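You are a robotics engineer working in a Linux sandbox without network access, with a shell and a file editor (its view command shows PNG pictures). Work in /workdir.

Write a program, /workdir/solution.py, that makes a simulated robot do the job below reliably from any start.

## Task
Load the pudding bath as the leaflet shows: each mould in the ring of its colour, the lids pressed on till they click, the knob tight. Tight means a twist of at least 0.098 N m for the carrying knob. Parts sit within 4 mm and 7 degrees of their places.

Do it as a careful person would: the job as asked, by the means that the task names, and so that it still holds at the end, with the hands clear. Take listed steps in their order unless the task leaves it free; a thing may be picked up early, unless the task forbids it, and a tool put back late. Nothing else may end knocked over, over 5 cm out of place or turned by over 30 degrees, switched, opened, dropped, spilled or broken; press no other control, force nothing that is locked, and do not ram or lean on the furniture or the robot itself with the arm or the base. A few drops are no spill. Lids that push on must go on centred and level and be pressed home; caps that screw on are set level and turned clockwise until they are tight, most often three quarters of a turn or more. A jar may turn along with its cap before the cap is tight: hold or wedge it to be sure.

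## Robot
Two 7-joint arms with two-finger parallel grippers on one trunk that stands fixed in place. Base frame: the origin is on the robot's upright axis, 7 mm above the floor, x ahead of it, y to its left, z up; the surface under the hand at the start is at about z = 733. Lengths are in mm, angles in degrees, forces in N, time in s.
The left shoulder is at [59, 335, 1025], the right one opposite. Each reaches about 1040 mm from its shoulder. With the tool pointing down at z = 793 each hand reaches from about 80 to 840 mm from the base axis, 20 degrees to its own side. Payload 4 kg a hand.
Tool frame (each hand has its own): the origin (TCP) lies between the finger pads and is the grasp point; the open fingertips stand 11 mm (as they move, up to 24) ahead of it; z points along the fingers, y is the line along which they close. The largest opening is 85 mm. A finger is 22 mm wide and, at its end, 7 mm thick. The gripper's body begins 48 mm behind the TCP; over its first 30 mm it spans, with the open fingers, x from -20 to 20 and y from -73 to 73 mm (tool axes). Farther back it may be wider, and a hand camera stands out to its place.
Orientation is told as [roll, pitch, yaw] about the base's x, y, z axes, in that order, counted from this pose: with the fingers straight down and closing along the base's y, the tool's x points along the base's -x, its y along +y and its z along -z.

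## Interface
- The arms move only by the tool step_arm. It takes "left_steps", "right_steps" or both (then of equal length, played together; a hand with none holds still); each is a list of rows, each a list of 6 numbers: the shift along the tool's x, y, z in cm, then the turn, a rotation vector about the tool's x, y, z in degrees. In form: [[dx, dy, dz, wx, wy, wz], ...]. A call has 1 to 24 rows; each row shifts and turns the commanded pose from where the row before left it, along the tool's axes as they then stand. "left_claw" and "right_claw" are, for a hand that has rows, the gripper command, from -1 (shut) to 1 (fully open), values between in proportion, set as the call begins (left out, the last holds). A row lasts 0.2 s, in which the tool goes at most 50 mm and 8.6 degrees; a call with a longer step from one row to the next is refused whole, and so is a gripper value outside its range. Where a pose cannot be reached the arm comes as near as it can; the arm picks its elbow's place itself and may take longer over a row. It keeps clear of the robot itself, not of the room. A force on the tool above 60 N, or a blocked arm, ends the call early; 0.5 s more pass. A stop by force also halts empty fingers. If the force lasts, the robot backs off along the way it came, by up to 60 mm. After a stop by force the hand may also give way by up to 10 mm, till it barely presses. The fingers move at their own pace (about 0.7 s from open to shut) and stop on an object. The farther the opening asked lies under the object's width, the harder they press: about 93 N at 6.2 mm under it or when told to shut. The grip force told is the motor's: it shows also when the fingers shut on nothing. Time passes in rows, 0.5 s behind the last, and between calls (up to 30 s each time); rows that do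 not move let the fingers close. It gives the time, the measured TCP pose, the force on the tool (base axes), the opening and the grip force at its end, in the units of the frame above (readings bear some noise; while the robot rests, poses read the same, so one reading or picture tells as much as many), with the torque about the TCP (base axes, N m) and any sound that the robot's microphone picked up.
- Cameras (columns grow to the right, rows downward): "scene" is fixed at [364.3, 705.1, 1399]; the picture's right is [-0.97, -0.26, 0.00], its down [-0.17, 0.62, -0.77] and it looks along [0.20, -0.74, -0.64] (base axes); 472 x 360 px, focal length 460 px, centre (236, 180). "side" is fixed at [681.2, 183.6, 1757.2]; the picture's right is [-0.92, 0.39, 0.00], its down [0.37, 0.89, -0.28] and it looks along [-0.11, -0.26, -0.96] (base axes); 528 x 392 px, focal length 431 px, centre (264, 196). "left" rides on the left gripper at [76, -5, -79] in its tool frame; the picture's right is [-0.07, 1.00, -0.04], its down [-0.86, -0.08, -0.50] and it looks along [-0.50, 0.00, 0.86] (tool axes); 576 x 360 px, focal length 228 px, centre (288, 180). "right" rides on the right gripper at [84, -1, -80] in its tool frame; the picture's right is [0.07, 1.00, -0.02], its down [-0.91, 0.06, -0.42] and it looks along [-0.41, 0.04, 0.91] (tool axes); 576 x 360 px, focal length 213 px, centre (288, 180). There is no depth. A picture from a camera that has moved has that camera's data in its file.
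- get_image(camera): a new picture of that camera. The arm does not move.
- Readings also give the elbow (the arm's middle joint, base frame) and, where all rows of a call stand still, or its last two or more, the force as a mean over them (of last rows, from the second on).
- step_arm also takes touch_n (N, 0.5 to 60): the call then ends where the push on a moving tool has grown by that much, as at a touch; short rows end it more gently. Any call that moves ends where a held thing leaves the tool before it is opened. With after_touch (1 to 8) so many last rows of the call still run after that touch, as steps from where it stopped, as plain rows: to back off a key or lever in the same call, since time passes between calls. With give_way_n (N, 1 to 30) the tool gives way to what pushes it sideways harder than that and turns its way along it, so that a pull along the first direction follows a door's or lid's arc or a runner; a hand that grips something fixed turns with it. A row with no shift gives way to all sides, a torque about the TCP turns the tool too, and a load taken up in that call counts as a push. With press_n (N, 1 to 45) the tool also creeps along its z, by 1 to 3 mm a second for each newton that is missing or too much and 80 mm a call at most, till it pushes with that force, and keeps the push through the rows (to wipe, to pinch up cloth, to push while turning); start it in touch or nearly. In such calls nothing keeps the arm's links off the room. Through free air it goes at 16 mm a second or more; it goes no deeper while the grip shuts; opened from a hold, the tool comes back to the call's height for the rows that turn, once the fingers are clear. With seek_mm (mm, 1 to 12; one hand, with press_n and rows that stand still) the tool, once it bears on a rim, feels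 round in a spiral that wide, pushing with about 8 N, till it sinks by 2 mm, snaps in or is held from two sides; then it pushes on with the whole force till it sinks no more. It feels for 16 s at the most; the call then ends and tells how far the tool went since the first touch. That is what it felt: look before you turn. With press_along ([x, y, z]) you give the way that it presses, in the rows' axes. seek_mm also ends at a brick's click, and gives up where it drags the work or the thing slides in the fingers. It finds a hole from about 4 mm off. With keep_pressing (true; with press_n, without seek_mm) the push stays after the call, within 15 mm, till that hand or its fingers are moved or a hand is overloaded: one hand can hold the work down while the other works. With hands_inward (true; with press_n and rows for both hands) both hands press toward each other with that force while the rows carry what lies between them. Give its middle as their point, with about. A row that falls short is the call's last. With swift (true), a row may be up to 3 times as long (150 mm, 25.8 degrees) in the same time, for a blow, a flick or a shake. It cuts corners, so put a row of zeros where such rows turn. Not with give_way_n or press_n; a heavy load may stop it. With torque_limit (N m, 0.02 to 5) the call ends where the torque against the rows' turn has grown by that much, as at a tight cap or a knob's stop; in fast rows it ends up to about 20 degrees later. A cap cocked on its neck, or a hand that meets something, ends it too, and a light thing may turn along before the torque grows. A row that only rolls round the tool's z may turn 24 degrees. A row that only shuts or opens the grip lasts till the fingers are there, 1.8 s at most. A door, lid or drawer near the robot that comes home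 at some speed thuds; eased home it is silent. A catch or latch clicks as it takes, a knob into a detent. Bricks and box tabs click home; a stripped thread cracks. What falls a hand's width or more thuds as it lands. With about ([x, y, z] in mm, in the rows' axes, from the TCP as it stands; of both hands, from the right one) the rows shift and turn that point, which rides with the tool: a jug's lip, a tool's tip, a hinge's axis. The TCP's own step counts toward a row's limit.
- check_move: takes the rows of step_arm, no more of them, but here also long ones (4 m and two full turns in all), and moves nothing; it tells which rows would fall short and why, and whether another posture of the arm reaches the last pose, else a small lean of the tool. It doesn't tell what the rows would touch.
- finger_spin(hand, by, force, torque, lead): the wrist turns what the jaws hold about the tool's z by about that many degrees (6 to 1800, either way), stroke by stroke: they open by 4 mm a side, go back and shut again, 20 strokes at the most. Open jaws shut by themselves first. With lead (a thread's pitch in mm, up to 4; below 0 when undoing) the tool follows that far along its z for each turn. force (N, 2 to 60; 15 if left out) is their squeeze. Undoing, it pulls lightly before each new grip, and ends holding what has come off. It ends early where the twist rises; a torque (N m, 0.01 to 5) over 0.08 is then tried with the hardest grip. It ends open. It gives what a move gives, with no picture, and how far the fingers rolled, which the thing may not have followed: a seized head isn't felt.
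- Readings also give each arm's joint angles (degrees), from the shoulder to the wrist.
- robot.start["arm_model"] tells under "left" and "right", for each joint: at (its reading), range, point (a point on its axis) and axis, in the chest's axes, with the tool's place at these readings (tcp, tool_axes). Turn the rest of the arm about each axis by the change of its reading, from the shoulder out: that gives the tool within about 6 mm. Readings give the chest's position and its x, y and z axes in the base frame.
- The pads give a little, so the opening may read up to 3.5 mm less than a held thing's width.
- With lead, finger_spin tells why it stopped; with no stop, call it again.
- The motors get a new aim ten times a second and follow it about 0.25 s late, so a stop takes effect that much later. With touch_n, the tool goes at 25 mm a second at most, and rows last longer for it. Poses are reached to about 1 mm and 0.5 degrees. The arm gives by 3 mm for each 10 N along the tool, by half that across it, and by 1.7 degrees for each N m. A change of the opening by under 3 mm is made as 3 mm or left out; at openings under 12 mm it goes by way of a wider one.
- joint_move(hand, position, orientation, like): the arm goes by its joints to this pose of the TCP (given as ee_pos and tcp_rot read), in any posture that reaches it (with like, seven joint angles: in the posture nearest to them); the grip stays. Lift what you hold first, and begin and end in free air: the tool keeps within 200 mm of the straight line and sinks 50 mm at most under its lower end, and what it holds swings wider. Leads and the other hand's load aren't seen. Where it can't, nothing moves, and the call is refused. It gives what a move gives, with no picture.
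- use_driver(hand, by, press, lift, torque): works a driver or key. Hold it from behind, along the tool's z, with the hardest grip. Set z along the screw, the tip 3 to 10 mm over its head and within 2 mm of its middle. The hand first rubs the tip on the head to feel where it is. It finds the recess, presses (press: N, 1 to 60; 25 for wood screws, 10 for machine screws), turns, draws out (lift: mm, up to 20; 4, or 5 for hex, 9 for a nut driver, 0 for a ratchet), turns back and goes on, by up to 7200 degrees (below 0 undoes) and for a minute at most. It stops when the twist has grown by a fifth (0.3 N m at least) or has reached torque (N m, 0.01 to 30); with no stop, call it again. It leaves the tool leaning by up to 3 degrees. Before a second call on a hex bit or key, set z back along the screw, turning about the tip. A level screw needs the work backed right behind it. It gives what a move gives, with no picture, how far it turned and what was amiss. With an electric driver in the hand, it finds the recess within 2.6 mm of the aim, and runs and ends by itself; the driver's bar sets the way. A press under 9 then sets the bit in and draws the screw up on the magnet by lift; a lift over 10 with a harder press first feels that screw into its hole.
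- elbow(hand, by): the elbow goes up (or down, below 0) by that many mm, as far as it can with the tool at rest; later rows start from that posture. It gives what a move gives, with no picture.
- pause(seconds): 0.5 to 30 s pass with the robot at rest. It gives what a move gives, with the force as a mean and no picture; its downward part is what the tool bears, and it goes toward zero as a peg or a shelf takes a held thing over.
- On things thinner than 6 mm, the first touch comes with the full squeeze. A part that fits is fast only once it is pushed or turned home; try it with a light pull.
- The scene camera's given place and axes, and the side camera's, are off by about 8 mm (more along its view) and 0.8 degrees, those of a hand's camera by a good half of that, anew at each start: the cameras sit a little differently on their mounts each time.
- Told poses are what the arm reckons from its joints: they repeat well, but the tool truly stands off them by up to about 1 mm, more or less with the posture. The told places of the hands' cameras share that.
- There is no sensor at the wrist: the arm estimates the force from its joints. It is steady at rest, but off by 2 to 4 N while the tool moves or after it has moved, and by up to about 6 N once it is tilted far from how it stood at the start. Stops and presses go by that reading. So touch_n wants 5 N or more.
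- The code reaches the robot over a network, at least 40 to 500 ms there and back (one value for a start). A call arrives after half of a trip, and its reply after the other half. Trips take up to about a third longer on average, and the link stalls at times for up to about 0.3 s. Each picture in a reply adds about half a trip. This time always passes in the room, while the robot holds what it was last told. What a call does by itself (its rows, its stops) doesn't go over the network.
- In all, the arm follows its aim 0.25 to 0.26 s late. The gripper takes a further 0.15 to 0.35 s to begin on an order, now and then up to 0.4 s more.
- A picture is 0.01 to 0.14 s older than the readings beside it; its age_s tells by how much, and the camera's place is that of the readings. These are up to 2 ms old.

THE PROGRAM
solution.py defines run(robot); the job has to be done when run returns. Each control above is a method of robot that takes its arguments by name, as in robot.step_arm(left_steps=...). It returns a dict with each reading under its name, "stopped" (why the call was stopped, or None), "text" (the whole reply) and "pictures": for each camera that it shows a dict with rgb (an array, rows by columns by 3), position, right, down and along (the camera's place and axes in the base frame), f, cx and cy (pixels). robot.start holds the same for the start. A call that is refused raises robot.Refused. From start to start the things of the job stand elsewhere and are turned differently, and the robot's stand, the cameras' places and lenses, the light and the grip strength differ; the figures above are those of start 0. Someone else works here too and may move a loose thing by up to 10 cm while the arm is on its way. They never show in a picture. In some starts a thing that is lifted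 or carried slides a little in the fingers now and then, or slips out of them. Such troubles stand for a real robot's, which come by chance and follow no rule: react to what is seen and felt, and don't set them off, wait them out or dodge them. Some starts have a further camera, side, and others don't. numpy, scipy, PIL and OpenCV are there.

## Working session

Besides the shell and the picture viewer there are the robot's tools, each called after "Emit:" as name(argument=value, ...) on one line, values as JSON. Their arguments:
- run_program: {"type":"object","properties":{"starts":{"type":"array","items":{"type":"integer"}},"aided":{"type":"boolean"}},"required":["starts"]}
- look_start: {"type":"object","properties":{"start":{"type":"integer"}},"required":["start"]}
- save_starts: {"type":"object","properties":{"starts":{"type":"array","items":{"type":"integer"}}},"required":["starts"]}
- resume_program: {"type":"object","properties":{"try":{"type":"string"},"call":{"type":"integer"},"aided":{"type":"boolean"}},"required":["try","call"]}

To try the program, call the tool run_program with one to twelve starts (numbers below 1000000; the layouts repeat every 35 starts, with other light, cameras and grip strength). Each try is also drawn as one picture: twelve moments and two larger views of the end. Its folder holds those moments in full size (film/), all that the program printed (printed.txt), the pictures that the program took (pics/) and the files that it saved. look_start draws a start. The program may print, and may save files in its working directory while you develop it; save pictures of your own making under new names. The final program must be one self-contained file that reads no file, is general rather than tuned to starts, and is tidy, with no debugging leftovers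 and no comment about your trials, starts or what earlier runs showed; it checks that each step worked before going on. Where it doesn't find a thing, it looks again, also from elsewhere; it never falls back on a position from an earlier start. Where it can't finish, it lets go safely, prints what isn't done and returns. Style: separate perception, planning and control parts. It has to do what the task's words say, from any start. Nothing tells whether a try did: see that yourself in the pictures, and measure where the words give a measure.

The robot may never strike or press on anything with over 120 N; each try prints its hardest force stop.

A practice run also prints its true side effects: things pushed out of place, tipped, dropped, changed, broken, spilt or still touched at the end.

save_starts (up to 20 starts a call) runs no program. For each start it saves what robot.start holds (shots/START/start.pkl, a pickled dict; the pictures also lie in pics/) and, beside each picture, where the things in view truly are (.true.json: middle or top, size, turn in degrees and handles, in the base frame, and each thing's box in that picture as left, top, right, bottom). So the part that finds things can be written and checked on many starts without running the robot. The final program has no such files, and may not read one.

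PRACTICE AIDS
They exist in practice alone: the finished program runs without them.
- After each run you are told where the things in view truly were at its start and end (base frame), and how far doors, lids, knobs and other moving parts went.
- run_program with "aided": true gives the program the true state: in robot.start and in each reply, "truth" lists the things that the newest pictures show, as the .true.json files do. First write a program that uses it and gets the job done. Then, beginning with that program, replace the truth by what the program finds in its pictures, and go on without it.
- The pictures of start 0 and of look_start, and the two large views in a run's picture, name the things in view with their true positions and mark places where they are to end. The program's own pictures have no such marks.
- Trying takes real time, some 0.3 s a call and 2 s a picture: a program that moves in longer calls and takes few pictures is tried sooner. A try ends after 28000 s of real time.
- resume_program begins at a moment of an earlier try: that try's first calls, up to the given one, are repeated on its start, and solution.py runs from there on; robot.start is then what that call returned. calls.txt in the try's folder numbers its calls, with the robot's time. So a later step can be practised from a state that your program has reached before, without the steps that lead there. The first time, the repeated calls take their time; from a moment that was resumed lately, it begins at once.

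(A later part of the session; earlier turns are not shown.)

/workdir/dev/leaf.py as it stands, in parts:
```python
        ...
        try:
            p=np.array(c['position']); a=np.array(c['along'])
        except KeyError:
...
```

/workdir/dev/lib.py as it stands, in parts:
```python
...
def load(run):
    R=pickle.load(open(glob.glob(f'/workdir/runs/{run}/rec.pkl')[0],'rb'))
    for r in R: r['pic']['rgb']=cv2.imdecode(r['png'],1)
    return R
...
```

View /workdir/dev/a.png

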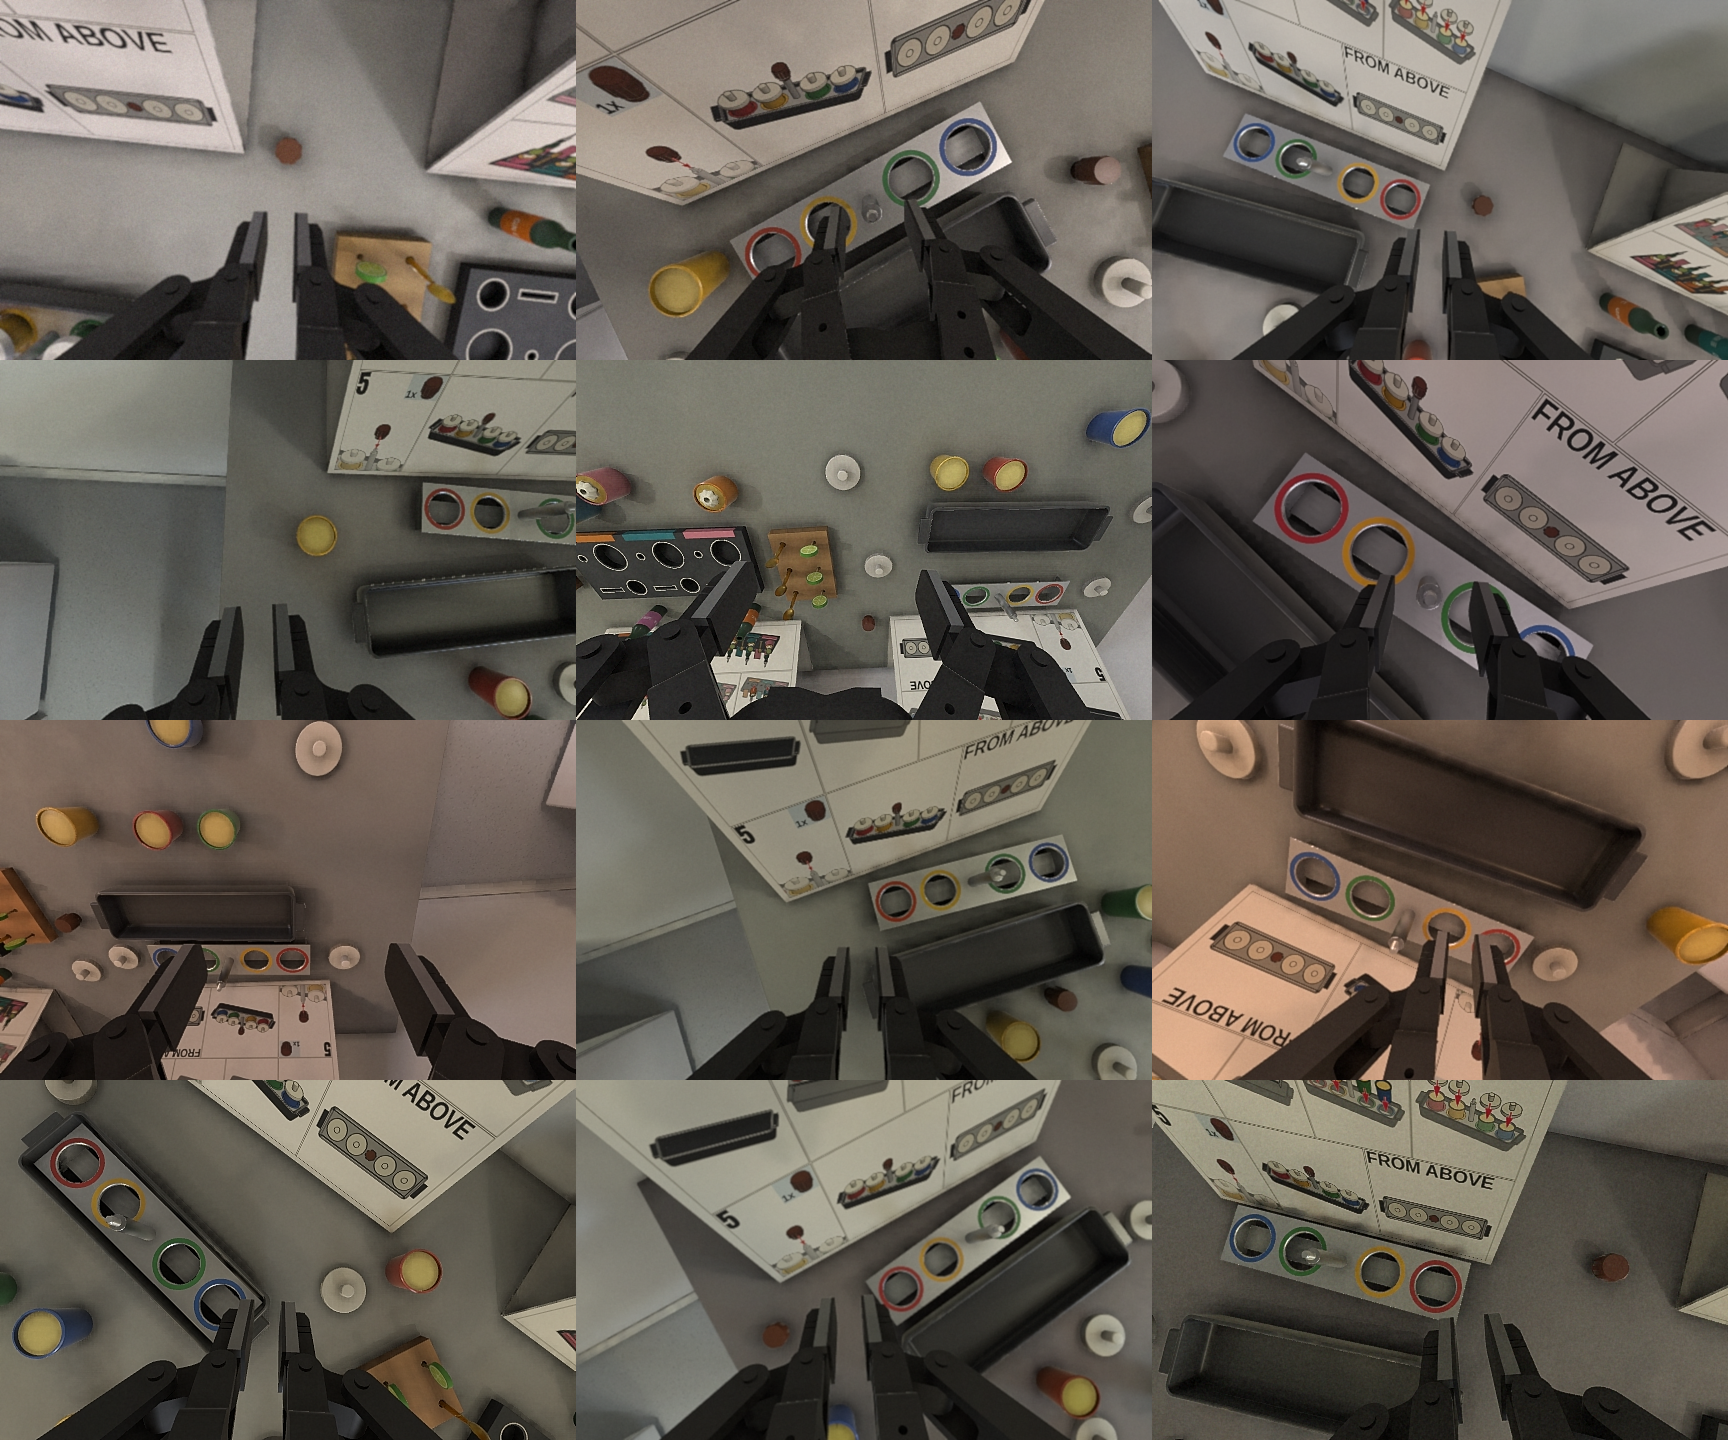

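```bash
cd /workdir/dev && grep -n "def calibrate" p2_perception.py && sed -n '/^def calibrate/,/^def [a-z_]*(/p' p2_perception.py && for s in 282 284 289; do echo $s; ls ../runs/044_start$s/pics/*.png | head -32 | xargs -n1 basename | tr '\n' ' '; echo; done; sed -n '/^def calibration_viewpoints/,/^def [a-z_]*(/p' p3_planning.py; cat lib.py
```

```text
337:def calibrate(eye, rack, views, others, sized):
def calibrate(eye, rack, views, others, sized):
    """Finds how the camera sits from views of the rings from all round. Returns the rack's place and, unless sized, size."""
    def adopt(values):
        eye.offset = values[:6]
        return replace(rack.moved(values[6:9], values[9] * UP), scale=rack.scale + (0.0 if sized else values[10] / 100))

    def misfit(values):
        trial = adopt(values)
        belief = values * [0.05, 0.05, 0.05, 0.5, 0.5, 0.5, 0, 0, 0, 0, 0, 1]
        return np.concatenate([trace.misfit(trial) - values[11] for trace in traces] + [belief])

    before = eye.offset
    values = np.concatenate([before, np.zeros(6)])
    alone = [fit(rack, [view], np.eye(6)[[0, 1, 2, 5]], others, (14.0, 9.0, 5.0, 2.5))[0] for view in views]
    traces = [Trace(view, seen, 2.5, others) for view, seen in zip(views, alone)]
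    for tolerance in (3.0, 1.0, 0.3):
        values = least_squares(misfit, values, loss="cauchy", f_scale=tolerance).x
        found = adopt(values)
        traces = [Trace(view, found, 2.0, others) for view in views]
    agreements = [trace.agreement(found) for trace in traces if trace.expected > 60]
    if len(agreements) < 3 or min(agreements) < 0.55:
        eye.offset = before
        raise Trouble("the views of the rack do not agree")
    eye.calibrated = True
    eye.table = found.foot[2] - (PAN_FLOOR * found.scale if rack.on else 0.0)
    return found


# ---- Finding: each kind of part is sought in pictures laid onto the plane of its top.

def find_rack(views, table):
282
000_left.png 000_right.png 000_scene.png 000_side.png 008_left.png 010_left.png 013_left.png 015_left.png 017_left.png 020_left.png 022_left.png 024_left.png 028_right.png 030_right.png 033_right.png 035_right.png 037_right.png 040_right.png 042_right.png 044_right.png 048_left.png 051_left.png 053_left.png 056_left.png 058_left.png 061_left.png 063_left.png 070_left.png 072_left.png 075_left.png 077_left.png 079_left.png 
284
000_left.png 000_right.png 000_scene.png 000_side.png 008_left.png 010_left.png 013_left.png 015_left.png 017_left.png 020_left.png 022_left.png 024_left.png 028_right.png 030_right.png 033_right.png 035_right.png 037_right.png 040_right.png 042_right.png 044_right.png 047_right.png 049_right.png 052_right.png 054_right.png 056_right.png 059_right.png 061_right.png 068_left.png 070_left.png 073_left.png 075_left.png 077_left.png 
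289
000_left.png 000_right.png 000_scene.png 000_side.png 008_left.png 010_left.png 013_left.png 015_left.png 017_left.png 020_left.png 022_left.png 024_left.png 028_right.png 030_right.png 033_right.png 035_right.png 037_right.png 040_right.png 042_right.png 044_right.png 048_left.png 051_left.png 053_left.png 056_left.png 058_left.png 061_left.png 063_left.png 070_left.png 072_left.png 074_left.png 077_left.png 079_left.png 
def calibration_viewpoints(hand, rack, heading):
    """Viewpoints from all round the rack, beginning at the end that is nearer to the present heading."""
    middle = outward(hand, rack.foot)
    stations = [(0, -130, 0, 215, 70), (0, -65, 14, 230, 30), (-150, 0, 28, 300, -40), (0, 0, 28, 200, 0),
                (150, 0, 28, 300, -40), (0, 65, 14, 230, 30), (0, 130, 0, 215, 70)]
    poses = [viewpoint(hand, rack.at(PLATE_TOP * UP) + aside * toward(middle + 90), middle + swing, *rest)
             for aside, swing, *rest in stations]
    return poses if heading < middle else poses[::-1]


def overview(hand, thing):
import os;os.environ["OMP_NUM_THREADS"]="1";os.environ["OPENBLAS_NUM_THREADS"]="1"
import os,pickle,json,glob,sys,time,re
D=os.path.dirname(os.path.abspath(__file__))
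for f in sorted(glob.glob(D+'/p[1-5]_*.py')): exec(compile(open(f).read(),f,'exec'))
IDS=list(range(20))+[35,36,37,38,44,49,52,70,87,105]
def truth(i):
    d={}
    for f in glob.glob(f'/workdir/shots/{i}/pics/*.true.json'):
        for t in json.load(open(f))['things']: d[(t['name'],tuple(t['centre']))]=t
    return list(d.values())
def rmat(rpy): return Rotation.from_euler('xyz',rpy,degrees=True).as_matrix()@np.diag([-1.,1,-1])
def mkview(eye,h,pic,rd):
    v=View(eye,pic,np.array(rd[h+'_ee_pos']),rmat(rd[h+'_tcp_rot']),rd[h+'_finger_gap']);v.raw=pic['rgb'];return v
def short(n):
    return {'black iron pan':'pan','mould rack':'rack','mould lid':'lid','carrying knob':'knob'}.get(n,n.replace(' pudding mould',' mould'))
def nearest(tr,th):
    c=[t for t in tr if short(t['name'])==th.name]
    return min(c,key=lambda t:apart(t['centre'],th.foot)) if c else None
def save(ims,cols,fn):
    ims=list(ims)
    while len(ims)%cols: ims.append(ims[0]*0)
    cv2.imwrite(fn,np.vstack([np.hstack(ims[i:i+cols]) for i in range(0,len(ims),cols)])[...,::-1])
def overlay(v,th,size=(300,300),pad=10,reach=2.5,others=(),text='',marks=True,edges=None):
    edges=edges or contours
    uv=np.concatenate([v.project(th.at(c[0])) for c in edges(th,v)])
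    lo=np.maximum(uv.min(0)-pad,0);hi=np.minimum(uv.max(0)+pad,[576,360]);Z=min(size[0]/(hi-lo)[0],size[1]/(hi-lo)[1])
    im=cv2.warpAffine(np.nan_to_num(v.rgb,nan=.1),np.array([[Z,0,-lo[0]*Z],[0,Z,-lo[1]*Z]]),size,flags=cv2.INTER_CUBIC)
    im=np.clip(im*150,0,255).astype(np.uint8)
    if marks:
        for q in (uv-lo)*Z: cv2.circle(im,tuple(np.rint(q).astype(int)),1,(255,0,255),-1)
        for q in (Trace(v,th,reach,others,edges).pixels-lo)*Z: cv2.circle(im,tuple(np.rint(q).astype(int)),1,(0,255,255),-1)
    cv2.putText(im,text,(2,10),0,.36,(255,255,0));return im
def load(run):
    R=pickle.load(open(glob.glob(f'/workdir/runs/{run}/rec.pkl')[0],'rb'))
    for r in R: r['pic']['rgb']=cv2.imdecode(r['png'],1)
    return R
def rv(r,eyes): return mkview(eyes[r['hand']],r['hand'],r['pic'],r['rd'])
def alltruth(R):
    d={}
    for r in R:
        for t in r['truth'] or []: d[(t['name'],tuple(t['centre']))]=t
    return list(d.values())
def tthing(t,sc):
    n=short(t['name']).split()
    return Thing(n[-1],np.r_[t['centre'][:2],t['foot_top_z'][0]],sc,turned(t['yaw']*UP),n[0] if len(n)>1 else '')
def surveyed(pat='01[12]_*'):
    cal=pickle.load(open('/workdir/dev/cal2.pkl','rb'))
    for run,(h,off,foot,yaw,s) in cal.items():
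        R=load(run);tr=alltruth(R);eyes={k:Eye() for k in SIDE};vs=[rv(r,eyes) for r in R];eyes[h].offset=off
        yield run,R,tr,vs,Thing('rack',foot,s,turned(yaw*UP))
def eyes_of(run):
    eyes={k:Eye() for k in SIDE};h=None;s=None
    for l in open(f'/workdir/runs/{run}/log.txt'):
        m=re.search(r' pic \d+ (\w+)',l)
        if m:h=m[1]
        if '= calibrate' in l and not eyes[h].calibrated:
            z=float(re.search(r'rack \[.*?, .*?, (.*?)\]',l)[1]);first=s is None;s=float(re.search(r' s (\S+)',l)[1])
            eyes[h]=Eye(np.array(l[l.rindex('[')+1:l.rindex(']')].split(),float),z-(0 if first or z<T+3 else PAN_FLOOR*s),True);T=eyes[h].table
    for e in eyes.values():
        if not e.calibrated: e.table=T
    return eyes,s
def jobs(*pats):
    for pat in pats:
        for d in sorted(glob.glob('/workdir/runs/'+pat)):
            run=os.path.basename(d);eyes,s=eyes_of(run);yield run,load(run),eyes,s
def rough(r,eyes):
    e=eyes[r['hand']];c=e.calibrated;e.calibrated=False;v=rv(r,eyes);e.calibrated=c;return v
def pmap(f,items):
    import multiprocessing as mp
    cv2.setNumThreads(1)
    with mp.get_context('fork').Pool(2) as p: return p.map(f,items,1)
def runs(*pats): return [os.path.basename(d) for pat in pats for d in sorted(glob.glob('/workdir/runs/'+pat))]
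```

```bash
cd /workdir/dev && cat > rect.py <<'EOF'
import glob, json, numpy as np, cv2, sys
def rect(j,cx,cy,z,half=(130,210),k=0.8):
    c=json.load(open(j)); im=cv2.imread(j[:-5]+'.png')
    xs=cx+half[0]-np.arange(int(2*half[0]*k))/k; ys=cy+half[1]-np.arange(int(2*half[1]*k))/k
    P=np.stack([*np.meshgrid(xs,ys,indexing='ij'),np.full((len(xs),len(ys)),z)],-1)-c['position']
    d=P@np.array(c['along']);u=c['cx']+c['f']*(P@np.array(c['right']))/d;v=c['cy']+c['f']*(P@np.array(c['down']))/d
    o=cv2.remap(im,u.astype('f4'),v.astype('f4'),cv2.INTER_LINEAR)
    cv2.drawMarker(o,(o.shape[1]//2,o.shape[0]//2),(255,0,255),0,20)
    cv2.putText(o,j.split('/')[-1][:-5],(2,12),0,.4,(0,255,255));return np.ascontiguousarray(np.rot90(o))
rows=[]
for s,(x,y,z) in {282:(752,146,782),284:(774,-56,785),289:(732,10,768)}.items():
    js=sorted(glob.glob(f'../runs/044_start{s}/pics/*.json'))[20:27]
    rows.append(np.hstack([rect(j,x,y,z) for j in js]))
cv2.imwrite('a.png',np.vstack(rows))
EOF
head -c 600 ../runs/044_start282/pics/048_left.json; python rect.py
```

```text
{"position": [696.5, 222.7, 975.8], "right": [0.9475, 0.3196, 0.007], "down": [0.2928, -0.8766, 0.3818], "along": [0.1282, -0.3597, -0.9243], "f": 231.7, "cx": 288.0, "cy": 180.0, "age_s": 0.028}
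```

View /workdir/dev/a.png

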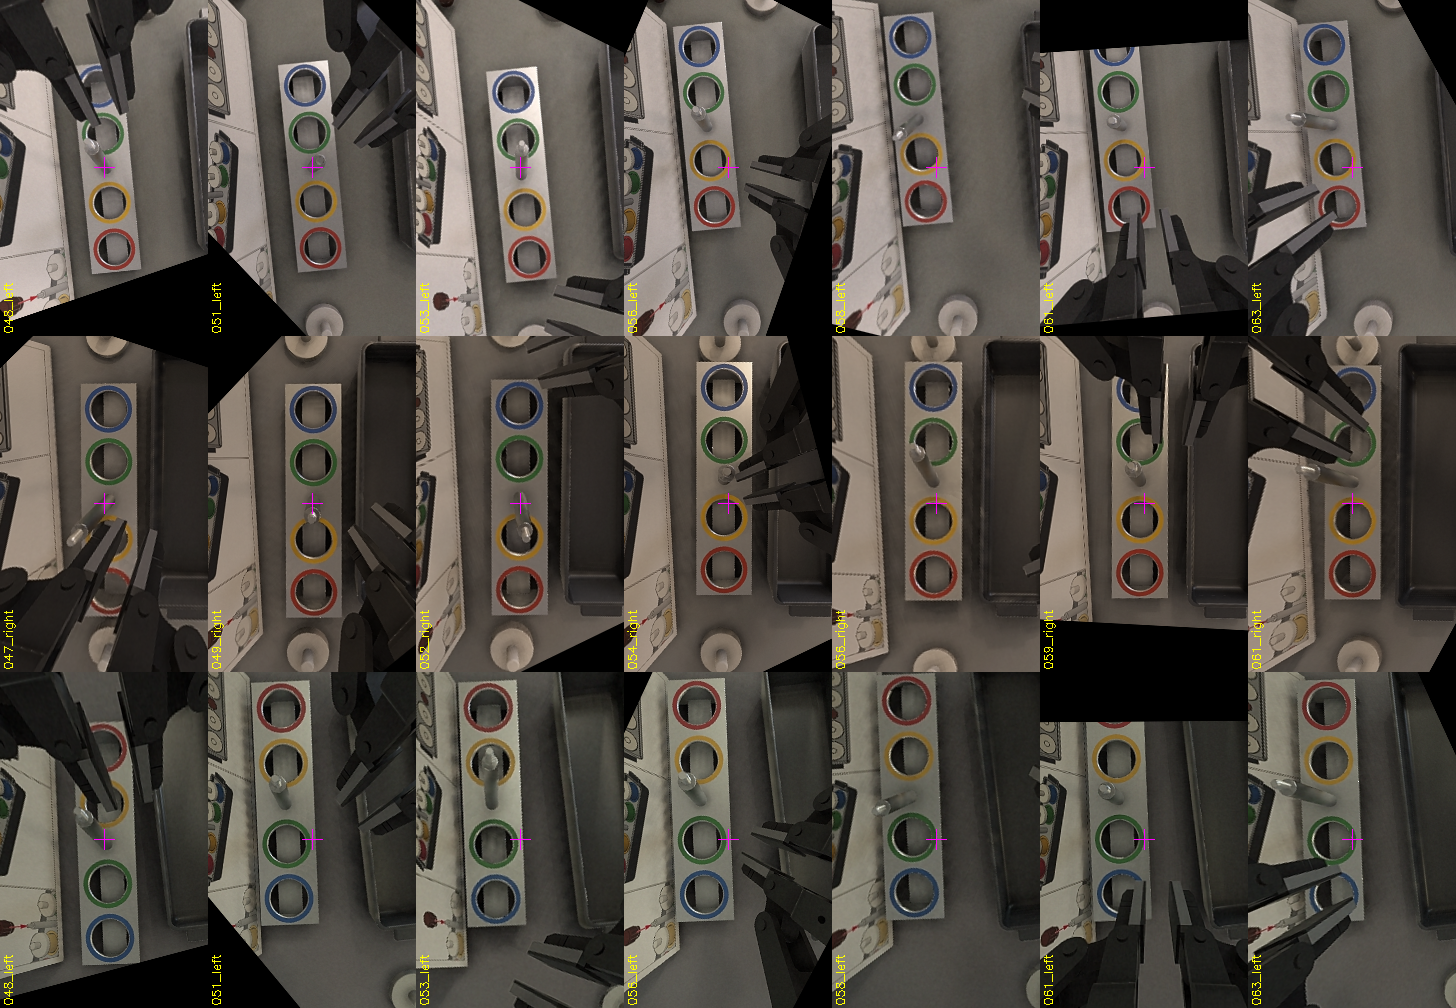

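Emit:
run_program(starts=[20,21,22,23,24,25,26,27,28,29,30,31])

```text
start 20: the program ran to its end; ended at 1435 s after 675 calls; force stops 0; side effects: none; picture: runs/045_start20/film.png
truly, at the start (base frame, mm): black iron pan middle [624.0, 18.0, 758.0], turned -88.0 degrees; mould rack middle [739.0, 4.0, 785.0], turned -87.0 degrees; red pudding mould middle [616.0, -199.0, 763.0], turned 66.0 degrees; yellow pudding mould middle [496.0, -169.0, 763.0], turned -118.0 degrees; green pudding mould middle [447.0, 196.0, 763.0], turned 129.0 degrees; blue pudding mould middle [508.0, -82.0, 763.0], turned -122.0 degrees; mould lid middle [710.0, 358.0, 751.0], turned 175.0 degrees; mould lid middle [673.0, 255.0, 751.0], turned 105.0 degrees; mould lid middle [749.0, -279.0, 751.0], turned 160.0 degrees; mould lid middle [468.0, 78.0, 751.0], turned 32.0 degrees; carrying knob middle [461.0, -324.0, 752.0], turned 158.0 degrees; lime pick middle [547.0, -354.0, 773.0], turned -55.0 degrees; lime pick middle [592.0, -324.0, 773.0], turned -55.0 degrees; lime pick middle [638.0, -291.0, 773.0], turned -55.0 degrees; tasting spoon middle [577.0, -399.0, 786.0], turned -55.0 degrees; tasting spoon middle [623.0, -367.0, 786.0], turned -55.0 degrees
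truly, at the end (base frame, mm): black iron pan middle [624.0, 18.0, 758.0], turned -88.0 degrees; mould rack middle [624.0, 17.0, 791.0], turned -88.0 degrees; red pudding mould middle [620.0, 131.0, 775.0], turned 52.0 degrees; yellow pudding mould middle [622.0, 66.0, 775.0], turned -93.0 degrees; green pudding mould middle [624.0, -31.0, 775.0], turned 108.0 degrees; blue pudding mould middle [628.0, -96.0, 775.0], turned -114.0 degrees; mould lid middle [628.0, -96.0, 806.0], turned 134.0 degrees; mould lid middle [620.0, 131.0, 806.0], turned 91.0 degrees; mould lid middle [624.0, -31.0, 806.0], turned -173.0 degrees; mould lid middle [622.0, 66.0, 806.0], turned 26.0 degrees; carrying knob middle [624.0, 17.0, 840.0], turned -146.0 degrees; lime pick middle [547.0, -354.0, 773.0], turned -55.0 degrees; tasting spoon middle [577.0, -399.0, 786.0], turned -55.0 degrees; orange pudding pot middle [514.0, -531.0, 766.0], turned -35.0 degrees; lime pick middle [592.0, -324.0, 773.0], turned -55.0 degrees; tasting spoon middle [623.0, -367.0, 786.0], turned -55.0 degrees
The pudding bath is loaded.

start 21: the program ran to its end; ended at 1114 s after 538 calls; force stops 0; side effects: none; picture: runs/045_start21/film.png
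truly, at the start (base frame, mm): black iron pan middle [595.0, 127.0, 763.0], turned -84.0 degrees; mould rack middle [730.0, 133.0, 789.0], turned -81.0 degrees; red pudding mould middle [423.0, 213.0, 768.0], turned 22.0 degrees; yellow pudding mould middle [460.0, -27.0, 768.0], turned -37.0 degrees; green pudding mould middle [423.0, 56.0, 768.0], turned 46.0 degrees; blue pudding mould middle [634.0, 328.0, 768.0], turned -156.0 degrees; mould lid middle [702.0, 354.0, 756.0], turned 137.0 degrees; mould lid middle [327.0, 189.0, 756.0], turned -112.0 degrees; mould lid middle [781.0, -88.0, 756.0], turned -97.0 degrees; mould lid middle [606.0, -142.0, 756.0], turned -46.0 degrees; carrying knob middle [392.0, -135.0, 757.0], turned 95.0 degrees; lime pick middle [559.0, -272.0, 777.0], turned -66.0 degrees; lime pick middle [608.0, -251.0, 777.0], turned -66.0 degrees; lime pick middle [510.0, -294.0, 777.0], turned -66.0 degrees; tasting spoon middle [580.0, -322.0, 790.0], turned -66.0 degrees; tasting spoon middle [630.0, -300.0, 790.0], turned -66.0 degrees
truly, at the end (base frame, mm): black iron pan middle [595.0, 127.0, 763.0], turned -84.0 degrees; mould rack middle [594.0, 127.0, 795.0], turned -84.0 degrees; red pudding mould middle [583.0, 237.0, 780.0], turned 31.0 degrees; yellow pudding mould middle [591.0, 173.0, 780.0], turned -34.0 degrees; green pudding mould middle [600.0, 79.0, 780.0], turned 50.0 degrees; blue pudding mould middle [606.0, 17.0, 780.0], turned 142.0 degrees; mould lid middle [583.0, 237.0, 810.0], turned 126.0 degrees; mould lid middle [591.0, 173.0, 810.0], turned -120.0 degrees; mould lid middle [606.0, 17.0, 810.0], turned -126.0 degrees; mould lid middle [600.0, 79.0, 810.0], turned -19.0 degrees; carrying knob middle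 [594.0, 127.0, 842.0], turned -7.0 degrees; tasting spoon middle [531.0, -343.0, 790.0], turned -66.0 degrees; orange pudding pot middle [501.0, -429.0, 771.0], turned -63.0 degrees; lime pick middle [510.0, -294.0, 777.0], turned -66.0 degrees; tasting spoon middle [580.0, -322.0, 790.0], turned -66.0 degrees; lime pick middle [559.0, -272.0, 777.0], turned -66.0 degrees
The pudding bath is loaded.

start 22: the program ran to its end; ended at 1118 s after 528 calls; force stops 0; side effects: none; picture: runs/045_start22/film.png
truly, at the start (base frame, mm): black iron pan middle [648.0, 62.0, 756.0], turned -88.0 degrees; mould rack middle [752.0, 79.0, 783.0], turned -87.0 degrees; red pudding mould middle [361.0, 114.0, 761.0], turned 74.0 degrees; yellow pudding mould middle [553.0, 148.0, 761.0], turned -71.0 degrees; green pudding mould middle [445.0, -118.0, 761.0], turned -14.0 degrees; blue pudding mould middle [448.0, 114.0, 761.0], turned 171.0 degrees; mould lid middle [425.0, 271.0, 749.0], turned -142.0 degrees; mould lid middle [694.0, 299.0, 749.0], turned 80.0 degrees; mould lid middle [708.0, -153.0, 749.0], turned -99.0 degrees; mould lid middle [620.0, -217.0, 749.0], turned -135.0 degrees; carrying knob middle [788.0, -209.0, 750.0], turned 16.0 degrees; lime pick middle [584.0, -299.0, 771.0], turned -96.0 degrees; tasting spoon middle [580.0, -351.0, 784.0], turned -96.0 degrees; lime pick middle [639.0, -304.0, 771.0], turned -96.0 degrees; tasting spoon middle [635.0, -356.0, 784.0], turned -96.0 degrees; lime pick middle [694.0, -310.0, 771.0], turned -96.0 degrees
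truly, at the end (base frame, mm): black iron pan middle [648.0, 62.0, 756.0], turned -88.0 degrees; mould rack middle [648.0, 61.0, 788.0], turned -88.0 degrees; red pudding mould middle [643.0, 172.0, 773.0], turned 82.0 degrees; yellow pudding mould middle [646.0, 109.0, 773.0], turned -94.0 degrees; green pudding mould middle [650.0, 14.0, 773.0], turned 43.0 degrees; blue pudding mould middle [651.0, -50.0, 773.0], turned 157.0 degrees; mould lid middle [651.0, -50.0, 803.0], turned -167.0 degrees; mould lid middle [643.0, 172.0, 803.0], turned 62.0 degrees; mould lid middle [646.0, 109.0, 803.0], turned -64.0 degrees; mould lid middle [650.0, 14.0, 803.0], turned -85.0 degrees; carrying knob middle [648.0, 61.0, 836.0], turned -30.0 degrees; orange pudding pot middle [511.0, -474.0, 764.0], turned -53.0 degrees; tasting spoon middle [580.0, -351.0, 784.0], turned -96.0 degrees; lime pick middle [584.0, -299.0, 771.0], turned -96.0 degrees; tasting spoon middle [635.0, -356.0, 784.0], turned -96.0 degrees; pink pudding pot middle [527.0, -579.0, 764.0], turned -119.0 degrees
Mishap: the green mould slipped out of the fingers.
The pudding bath is loaded.

start 23: the program ran to its end; ended at 946 s after 478 calls; force stops 0; side effects: none; picture: runs/045_start23/film.png
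truly, at the start (base frame, mm): black iron pan middle [642.0, 57.0, 760.0], turned -93.0 degrees; mould rack middle [745.0, 72.0, 788.0], turned -94.0 degrees; red pudding mould middle [797.0, -209.0, 765.0], turned 138.0 degrees; yellow pudding mould middle [608.0, 335.0, 765.0], turned -33.0 degrees; green pudding mould middle [560.0, 191.0, 765.0], turned 100.0 degrees; blue pudding mould middle [545.0, 28.0, 765.0], turned 67.0 degrees; mould lid middle [454.0, 149.0, 753.0], turned -178.0 degrees; mould lid middle [435.0, 39.0, 753.0], turned 17.0 degrees; mould lid middle [470.0, -116.0, 753.0], turned 26.0 degrees; mould lid middle [563.0, -178.0, 753.0], turned -162.0 degrees; carrying knob middle [456.0, 307.0, 754.0], turned 41.0 degrees; lime pick middle [576.0, -315.0, 774.0], turned -67.0 degrees; lime pick middle [626.0, -293.0, 774.0], turned -66.0 degrees; lime pick middle [677.0, -271.0, 774.0], turned -67.0 degrees; tasting spoon middle [597.0, -362.0, 787.0], turned -67.0 degrees; tasting spoon middle [647.0, -340.0, 787.0], turned -67.0 degrees
truly, at the end (base frame, mm): black iron pan middle [642.0, 57.0, 760.0], turned -93.0 degrees; mould rack middle [641.0, 56.0, 793.0], turned -93.0 degrees; red pudding mould middle [646.0, 170.0, 777.0], turned -163.0 degrees; yellow pudding mould middle [644.0, 104.0, 777.0], turned -85.0 degrees; green pudding mould middle [639.0, 8.0, 777.0], turned 69.0 degrees; blue pudding mould middle [636.0, -59.0, 777.0], turned 72.0 degrees; mould lid middle [646.0, 170.0, 808.0], turned -175.0 degrees; mould lid middle [644.0, 104.0, 808.0], turned 16.0 degrees; mould lid middle [636.0, -59.0, 808.0], turned 21.0 degrees; mould lid middle [639.0, 8.0, 808.0], turned -142.0 degrees; carrying knob middle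 [641.0, 56.0, 842.0], turned -130.0 degrees; orange pudding pot middle [469.0, -434.0, 766.0], turned -145.0 degrees; lime pick middle [576.0, -315.0, 774.0], turned -67.0 degrees; tasting spoon middle [597.0, -362.0, 787.0], turned -67.0 degrees; pink pudding pot middle [458.0, -573.0, 766.0], turned -82.0 degrees; lime pick middle [626.0, -293.0, 774.0], turned -66.0 degrees
The pudding bath is loaded.

start 24: the program ran to its end; ended at 816 s after 463 calls; force stops 0; side effects: none; picture: runs/045_start24/film.png
truly, at the start (base frame, mm): black iron pan middle [660.0, -139.0, 755.0], turned 82.0 degrees; mould rack middle [769.0, -132.0, 783.0], turned -97.0 degrees; red pudding mould middle [525.0, -206.0, 760.0], turned -151.0 degrees; yellow pudding mould middle [690.0, 113.0, 760.0], turned 175.0 degrees; green pudding mould middle [419.0, -156.0, 760.0], turned -150.0 degrees; blue pudding mould middle [501.0, -90.0, 760.0], turned 46.0 degrees; mould lid middle [544.0, 59.0, 748.0], turned -32.0 degrees; mould lid middle [570.0, -45.0, 748.0], turned 78.0 degrees; mould lid middle [350.0, -284.0, 748.0], turned 138.0 degrees; mould lid middle [540.0, -404.0, 748.0], turned 32.0 degrees; carrying knob middle [665.0, -397.0, 749.0], turned 84.0 degrees; lime pick middle [566.0, -502.0, 770.0], turned -105.0 degrees; tasting spoon middle [550.0, -555.0, 784.0], turned -105.0 degrees; lime pick middle [618.0, -518.0, 770.0], turned -105.0 degrees; tasting spoon middle [605.0, -570.0, 784.0], turned -105.0 degrees; lime pick middle [675.0, -533.0, 770.0], turned -105.0 degrees
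truly, at the end (base frame, mm): black iron pan middle [660.0, -139.0, 755.0], turned 82.0 degrees; mould rack middle [659.0, -139.0, 789.0], turned -99.0 degrees; red pudding mould middle [677.0, -23.0, 773.0], turned -146.0 degrees; yellow pudding mould middle [667.0, -90.0, 773.0], turned 140.0 degrees; green pudding mould middle [652.0, -188.0, 773.0], turned -147.0 degrees; blue pudding mould middle [643.0, -255.0, 773.0], turned 54.0 degrees; mould lid middle [667.0, -90.0, 804.0], turned -40.0 degrees; mould lid middle [677.0, -23.0, 804.0], turned 73.0 degrees; mould lid middle [643.0, -255.0, 804.0], turned 135.0 degrees; mould lid middle [652.0, -188.0, 804.0], turned 85.0 degrees; carrying knob middle [659.0, -139.0, 839.0], turned 94.0 degrees; orange pudding pot middle [456.0, -612.0, 761.0], turned -48.0 degrees; lime pick middle [618.0, -518.0, 770.0], turned -105.0 degrees; spoon caddy middle [613.0, -541.0, 745.0], turned -105.0 degrees; lime pick middle [675.0, -533.0, 770.0], turned -105.0 degrees; tasting spoon middle [661.0, -585.0, 784.0], turned -105.0 degrees
The pudding bath is loaded.

start 25: the program ran to its end; ended at 1249 s after 681 calls; force stops 0; side effects: none; picture: runs/045_start25/film.png
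truly, at the start (base frame, mm): black iron pan middle [618.0, 62.0, 753.0], turned -88.0 degrees; mould rack middle [750.0, 39.0, 780.0], turned -99.0 degrees; red pudding mould middle [512.0, -42.0, 758.0], turned -53.0 degrees; yellow pudding mould middle [749.0, 323.0, 758.0], turned 0.0 degrees; green pudding mould middle [490.0, 91.0, 758.0], turned 31.0 degrees; blue pudding mould middle [401.0, -67.0, 758.0], turned -101.0 degrees; mould lid middle [474.0, 216.0, 747.0], turned 170.0 degrees; mould lid middle [678.0, 299.0, 747.0], turned -101.0 degrees; mould lid middle [418.0, -175.0, 747.0], turned -22.0 degrees; mould lid middle [728.0, -152.0, 747.0], turned -52.0 degrees; carrying knob middle [834.0, -185.0, 747.0], turned -129.0 degrees; lime pick middle [534.0, -259.0, 770.0], turned -96.0 degrees; lime pick middle [592.0, -265.0, 770.0], turned -96.0 degrees; tasting spoon middle [528.0, -316.0, 783.0], turned -96.0 degrees; tasting spoon middle [586.0, -322.0, 783.0], turned -96.0 degrees; lime pick middle [649.0, -274.0, 770.0], turned -96.0 degrees
truly, at the end (base frame, mm): black iron pan middle [618.0, 62.0, 753.0], turned -88.0 degrees; mould rack middle [616.0, 61.0, 786.0], turned -88.0 degrees; red pudding mould middle [611.0, 172.0, 770.0], turned -31.0 degrees; yellow pudding mould middle [616.0, 109.0, 770.0], turned -41.0 degrees; green pudding mould middle [618.0, 15.0, 770.0], turned 21.0 degrees; blue pudding mould middle [622.0, -50.0, 770.0], turned -97.0 degrees; mould lid middle [616.0, 109.0, 800.0], turned 148.0 degrees; mould lid middle [611.0, 172.0, 800.0], turned -109.0 degrees; mould lid middle [622.0, -50.0, 800.0], turned -26.0 degrees; mould lid middle [618.0, 15.0, 800.0], turned -70.0 degrees; carrying knob middle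 [616.0, 61.0, 833.0], turned 56.0 degrees; orange pudding pot middle [485.0, -450.0, 758.0], turned -129.0 degrees; tasting spoon middle [528.0, -316.0, 783.0], turned -96.0 degrees; pink pudding pot middle [460.0, -543.0, 758.0], turned -150.0 degrees; lime pick middle [534.0, -259.0, 770.0], turned -96.0 degrees; lime pick middle [592.0, -265.0, 770.0], turned -96.0 degrees
The pudding bath is loaded.

start 26: the program ran to its end; ended at 975 s after 440 calls; force stops 0; side effects: none; picture: runs/045_start26/film.png
truly, at the start (base frame, mm): black iron pan middle [662.0, 33.0, 766.0], turned -90.0 degrees; mould rack middle [774.0, 49.0, 795.0], turned -87.0 degrees; red pudding mould middle [569.0, -19.0, 772.0], turned 138.0 degrees; yellow pudding mould middle [428.0, -76.0, 772.0], turned -133.0 degrees; green pudding mould middle [382.0, 105.0, 772.0], turned 48.0 degrees; blue pudding mould middle [563.0, 73.0, 772.0], turned 50.0 degrees; mould lid middle [860.0, -197.0, 759.0], turned 114.0 degrees; mould lid middle [468.0, 9.0, 759.0], turned 6.0 degrees; mould lid middle [511.0, -238.0, 759.0], turned 12.0 degrees; mould lid middle [754.0, -234.0, 759.0], turned -26.0 degrees; carrying knob middle [445.0, 208.0, 760.0], turned -167.0 degrees; lime pick middle [615.0, -324.0, 781.0], turned -41.0 degrees; lime pick middle [575.0, -369.0, 781.0], turned -41.0 degrees; lime pick middle [652.0, -282.0, 781.0], turned -41.0 degrees; tasting spoon middle [653.0, -360.0, 794.0], turned -41.0 degrees; tasting spoon middle [616.0, -402.0, 794.0], turned -41.0 degrees
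truly, at the end (base frame, mm): black iron pan middle [662.0, 33.0, 766.0], turned -90.0 degrees; mould rack middle [662.0, 32.0, 801.0], turned -91.0 degrees; red pudding mould middle [663.0, 151.0, 785.0], turned 150.0 degrees; yellow pudding mould middle [663.0, 84.0, 785.0], turned -125.0 degrees; green pudding mould middle [662.0, -19.0, 785.0], turned 46.0 degrees; blue pudding mould middle [662.0, -87.0, 785.0], turned 51.0 degrees; mould lid middle [662.0, -19.0, 817.0], turned 122.0 degrees; mould lid middle [663.0, 151.0, 817.0], turned 28.0 degrees; mould lid middle [662.0, -87.0, 817.0], turned 14.0 degrees; mould lid middle [663.0, 84.0, 817.0], turned 99.0 degrees; carrying knob middle [662.0, 32.0, 852.0], turned 27.0 degrees; lime pick middle [575.0, -369.0, 781.0], turned -41.0 degrees; tasting spoon middle [616.0, -402.0, 794.0], turned -41.0 degrees; orange pudding pot middle [549.0, -534.0, 770.0], turned -34.0 degrees; lime pick middle [615.0, -324.0, 781.0], turned -41.0 degrees; tasting spoon middle [653.0, -360.0, 794.0], turned -41.0 degrees
The pudding bath is loaded.

start 27: the program ran to its end; ended at 1112 s after 539 calls; force stops 0; side effects: none; picture: runs/045_start27/film.png
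truly, at the start (base frame, mm): black iron pan middle [640.0, -22.0, 767.0], turned -87.0 degrees; mould rack middle [757.0, 206.0, 793.0], turned 83.0 degrees; red pudding mould middle [458.0, 106.0, 771.0], turned -105.0 degrees; yellow pudding mould middle [461.0, -184.0, 771.0], turned -15.0 degrees; green pudding mould middle [526.0, -45.0, 771.0], turned 169.0 degrees; blue pudding mould middle [503.0, 296.0, 771.0], turned -37.0 degrees; mould lid middle [786.0, -72.0, 760.0], turned -129.0 degrees; mould lid middle [404.0, 194.0, 760.0], turned 14.0 degrees; mould lid middle [568.0, 264.0, 760.0], turned -89.0 degrees; mould lid middle [445.0, -75.0, 760.0], turned -143.0 degrees; carrying knob middle [724.0, -245.0, 761.0], turned -1.0 degrees; lime pick middle [571.0, -311.0, 783.0], turned -45.0 degrees; lime pick middle [611.0, -270.0, 783.0], turned -45.0 degrees; lime pick middle [530.0, -351.0, 783.0], turned -45.0 degrees; tasting spoon middle [609.0, -348.0, 797.0], turned -45.0 degrees; tasting spoon middle [649.0, -307.0, 797.0], turned -45.0 degrees
truly, at the end (base frame, mm): black iron pan middle [640.0, -22.0, 767.0], turned -87.0 degrees; mould rack middle [638.0, -23.0, 799.0], turned -87.0 degrees; red pudding mould middle [632.0, 85.0, 784.0], turned -97.0 degrees; yellow pudding mould middle [637.0, 24.0, 784.0], turned 16.0 degrees; green pudding mould middle [641.0, -70.0, 784.0], turned 175.0 degrees; blue pudding mould middle [645.0, -133.0, 784.0], turned -68.0 degrees; mould lid middle [637.0, 24.0, 813.0], turned -116.0 degrees; mould lid middle [645.0, -133.0, 813.0], turned -19.0 degrees; mould lid middle [632.0, 85.0, 813.0], turned -102.0 degrees; mould lid middle [641.0, -70.0, 813.0], turned -139.0 degrees; carrying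 knob middle [638.0, -23.0, 846.0], turned 24.0 degrees; lime pick middle [530.0, -351.0, 783.0], turned -45.0 degrees; tasting spoon middle [568.0, -388.0, 797.0], turned -45.0 degrees; orange pudding pot middle [524.0, -459.0, 775.0], turned -135.0 degrees; lime pick middle [571.0, -311.0, 783.0], turned -45.0 degrees; tasting spoon middle [609.0, -348.0, 797.0], turned -45.0 degrees
The pudding bath is loaded.

start 28: the program ran to its end; ended at 1330 s after 632 calls; force stops 0; side effects: none; picture: runs/045_start28/film.png
truly, at the start (base frame, mm): black iron pan middle [676.0, 24.0, 754.0], turned -86.0 degrees; mould rack middle [789.0, 29.0, 783.0], turned -84.0 degrees; red pudding mould middle [445.0, 46.0, 759.0], turned 15.0 degrees; yellow pudding mould middle [569.0, 43.0, 759.0], turned -157.0 degrees; green pudding mould middle [515.0, -106.0, 759.0], turned 47.0 degrees; blue pudding mould middle [727.0, 280.0, 759.0], turned 65.0 degrees; mould lid middle [552.0, 214.0, 747.0], turned 128.0 degrees; mould lid middle [483.0, 276.0, 747.0], turned 25.0 degrees; mould lid middle [639.0, -208.0, 747.0], turned 84.0 degrees; mould lid middle [853.0, -272.0, 747.0], turned 20.0 degrees; carrying knob middle [771.0, -222.0, 748.0], turned 126.0 degrees; lime pick middle [667.0, -334.0, 768.0], turned -76.0 degrees; tasting spoon middle [678.0, -387.0, 781.0], turned -76.0 degrees; lime pick middle [719.0, -323.0, 768.0], turned -76.0 degrees; tasting spoon middle [732.0, -374.0, 781.0], turned -76.0 degrees; orange pudding pot middle [590.0, -497.0, 760.0], turned -93.0 degrees
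truly, at the end (base frame, mm): black iron pan middle [676.0, 24.0, 754.0], turned -86.0 degrees; mould rack middle [675.0, 23.0, 789.0], turned -87.0 degrees; red pudding mould middle [667.0, 143.0, 772.0], turned 27.0 degrees; yellow pudding mould middle [671.0, 74.0, 772.0], turned -170.0 degrees; green pudding mould middle [678.0, -26.0, 772.0], turned 63.0 degrees; blue pudding mould middle [683.0, -96.0, 772.0], turned 70.0 degrees; mould lid middle [667.0, 143.0, 805.0], turned 130.0 degrees; mould lid middle [671.0, 74.0, 805.0], turned -8.0 degrees; mould lid middle [678.0, -26.0, 805.0], turned 111.0 degrees; mould lid middle [683.0, -96.0, 805.0], turned 70.0 degrees; carrying knob middle [675.0, 23.0, 840.0], turned -89.0 degrees; orange pudding pot middle [590.0, -497.0, 760.0], turned -93.0 degrees; lime pick middle [667.0, -334.0, 768.0], turned -76.0 degrees; pink pudding pot middle [593.0, -570.0, 760.0], turned -91.0 degrees; tasting spoon middle [678.0, -387.0, 781.0], turned -76.0 degrees; lime pick middle [719.0, -323.0, 768.0], turned -76.0 degrees
The pudding bath is loaded.

start 29: the program ran to its end; ended at 1147 s after 528 calls; force stops 0; side effects: none; picture: runs/045_start29/film.png
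truly, at the start (base frame, mm): black iron pan middle [674.0, 23.0, 765.0], turned -81.0 degrees; mould rack middle [800.0, 11.0, 792.0], turned -91.0 degrees; red pudding mould middle [573.0, -124.0, 770.0], turned 69.0 degrees; yellow pudding mould middle [545.0, 128.0, 770.0], turned 107.0 degrees; green pudding mould middle [444.0, -267.0, 770.0], turned 46.0 degrees; blue pudding mould middle [488.0, 171.0, 770.0], turned -92.0 degrees; mould lid middle [565.0, 251.0, 759.0], turned 110.0 degrees; mould lid middle [735.0, -197.0, 759.0], turned -91.0 degrees; mould lid middle [527.0, -257.0, 759.0], turned 176.0 degrees; mould lid middle [628.0, -289.0, 759.0], turned 9.0 degrees; carrying knob middle [461.0, 0.0, 759.0], turned -4.0 degrees; lime pick middle [575.0, -372.0, 779.0], turned -94.0 degrees; lime pick middle [629.0, -376.0, 779.0], turned -94.0 degrees; tasting spoon middle [573.0, -423.0, 792.0], turned -94.0 degrees; tasting spoon middle [627.0, -426.0, 792.0], turned -94.0 degrees; lime pick middle [683.0, -379.0, 779.0], turned -94.0 degrees
truly, at the end (base frame, mm): black iron pan middle [674.0, 23.0, 765.0], turned -81.0 degrees; mould rack middle [673.0, 23.0, 798.0], turned -82.0 degrees; red pudding mould middle [656.0, 134.0, 782.0], turned 92.0 degrees; yellow pudding mould middle [667.0, 70.0, 782.0], turned 103.0 degrees; green pudding mould middle [679.0, -24.0, 782.0], turned 93.0 degrees; blue pudding mould middle [689.0, -87.0, 782.0], turned -87.0 degrees; mould lid middle [656.0, 134.0, 812.0], turned 101.0 degrees; mould lid middle [667.0, 70.0, 812.0], turned -37.0 degrees; mould lid middle [689.0, -87.0, 812.0], turned -173.0 degrees; mould lid middle [679.0, -24.0, 812.0], turned 65.0 degrees; carrying knob middle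 [673.0, 23.0, 845.0], turned 90.0 degrees; tasting spoon middle [573.0, -423.0, 792.0], turned -94.0 degrees; lime pick middle [575.0, -372.0, 779.0], turned -94.0 degrees; orange pudding pot middle [529.0, -524.0, 771.0], turned -152.0 degrees; tasting spoon middle [627.0, -426.0, 792.0], turned -94.0 degrees; lime pick middle [629.0, -376.0, 779.0], turned -94.0 degrees
Mishap: the red mould slipped out of the fingers.
The pudding bath is loaded.

start 30: the program ran to its end; ended at 1096 s after 560 calls; force stops 0; side effects: none; picture: runs/045_start30/film.png
truly, at the start (base frame, mm): black iron pan middle [639.0, 10.0, 758.0], turned -93.0 degrees; mould rack middle [751.0, 26.0, 787.0], turned -88.0 degrees; red pudding mould middle [341.0, -68.0, 763.0], turned 176.0 degrees; yellow pudding mould middle [377.0, 51.0, 763.0], turned 67.0 degrees; green pudding mould middle [530.0, 197.0, 763.0], turned -61.0 degrees; blue pudding mould middle [664.0, 251.0, 763.0], turned 74.0 degrees; mould lid middle [715.0, -213.0, 751.0], turned 62.0 degrees; mould lid middle [498.0, 109.0, 751.0], turned -162.0 degrees; mould lid middle [462.0, -167.0, 751.0], turned 117.0 degrees; mould lid middle [556.0, -264.0, 751.0], turned -73.0 degrees; carrying knob middle [550.0, 40.0, 752.0], turned 100.0 degrees; lime pick middle [579.0, -375.0, 772.0], turned -88.0 degrees; lime pick middle [632.0, -375.0, 772.0], turned -88.0 degrees; tasting spoon middle [579.0, -429.0, 785.0], turned -88.0 degrees; lime pick middle [688.0, -373.0, 772.0], turned -88.0 degrees; tasting spoon middle [635.0, -427.0, 785.0], turned -88.0 degrees
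truly, at the end (base frame, mm): black iron pan middle [637.0, 9.0, 758.0], turned -95.0 degrees; mould rack middle [637.0, 9.0, 792.0], turned -95.0 degrees; red pudding mould middle [646.0, 124.0, 776.0], turned -153.0 degrees; yellow pudding mould middle [641.0, 58.0, 776.0], turned 72.0 degrees; green pudding mould middle [633.0, -41.0, 776.0], turned -95.0 degrees; blue pudding mould middle [629.0, -109.0, 776.0], turned 35.0 degrees; mould lid middle [641.0, 58.0, 808.0], turned 105.0 degrees; mould lid middle [646.0, 124.0, 808.0], turned -162.0 degrees; mould lid middle [633.0, -41.0, 808.0], turned 123.0 degrees; mould lid middle [629.0, -109.0, 808.0], turned -63.0 degrees; carrying knob middle [637.0, 9.0, 842.0], turned -170.0 degrees; orange pudding pot middle [452.0, -490.0, 763.0], turned -75.0 degrees; tasting spoon middle [579.0, -429.0, 785.0], turned -88.0 degrees; lime pick middle [579.0, -375.0, 772.0], turned -88.0 degrees; lime pick middle [632.0, -375.0, 772.0], turned -88.0 degrees; tasting spoon middle [635.0, -427.0, 785.0], turned -88.0 degrees
The pudding bath is loaded.

start 31: the program ran to its end; ended at 1173 s after 588 calls; force stops 0; side effects: none; picture: runs/045_start31/film.png
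truly, at the start (base frame, mm): black iron pan middle [611.0, -20.0, 750.0], turned -69.0 degrees; mould rack middle [747.0, 13.0, 777.0], turned 97.0 degrees; red pudding mould middle [642.0, 221.0, 754.0], turned 16.0 degrees; yellow pudding mould middle [504.0, -77.0, 754.0], turned -134.0 degrees; green pudding mould middle [435.0, -146.0, 754.0], turned 76.0 degrees; blue pudding mould middle [445.0, 19.0, 754.0], turned -179.0 degrees; mould lid middle [371.0, 86.0, 743.0], turned -44.0 degrees; mould lid middle [450.0, 181.0, 743.0], turned 72.0 degrees; mould lid middle [571.0, -322.0, 743.0], turned 14.0 degrees; mould lid middle [721.0, -255.0, 743.0], turned -163.0 degrees; carrying knob middle [650.0, -338.0, 744.0], turned 144.0 degrees; lime pick middle [590.0, -429.0, 765.0], turned -71.0 degrees; lime pick middle [642.0, -413.0, 765.0], turned -71.0 degrees; tasting spoon middle [605.0, -481.0, 778.0], turned -71.0 degrees; lime pick middle [695.0, -395.0, 765.0], turned -71.0 degrees; tasting spoon middle [659.0, -463.0, 778.0], turned -71.0 degrees
truly, at the end (base frame, mm): black iron pan middle [611.0, -20.0, 750.0], turned -69.0 degrees; mould rack middle [610.0, -21.0, 782.0], turned -70.0 degrees; red pudding mould middle [571.0, 84.0, 767.0], turned -2.0 degrees; yellow pudding mould middle [594.0, 24.0, 767.0], turned -125.0 degrees; green pudding mould middle [627.0, -66.0, 767.0], turned 108.0 degrees; blue pudding mould middle [650.0, -126.0, 767.0], turned -159.0 degrees; mould lid middle [594.0, 24.0, 797.0], turned -34.0 degrees; mould lid middle [571.0, 84.0, 797.0], turned 65.0 degrees; mould lid middle [650.0, -126.0, 797.0], turned 33.0 degrees; mould lid middle [627.0, -66.0, 797.0], turned -168.0 degrees; carrying knob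 middle [610.0, -21.0, 831.0], turned 151.0 degrees; lime pick middle [590.0, -429.0, 765.0], turned -71.0 degrees; lime pick middle [642.0, -413.0, 765.0], turned -71.0 degrees; orange pudding pot middle [550.0, -586.0, 756.0], turned -68.0 degrees; tasting spoon middle [659.0, -463.0, 778.0], turned -71.0 degrees; spoon caddy middle [650.0, -435.0, 740.0], turned -71.0 degrees
Mishap: the green mould slipped out of the fingers.
The pudding bath is loaded.
```

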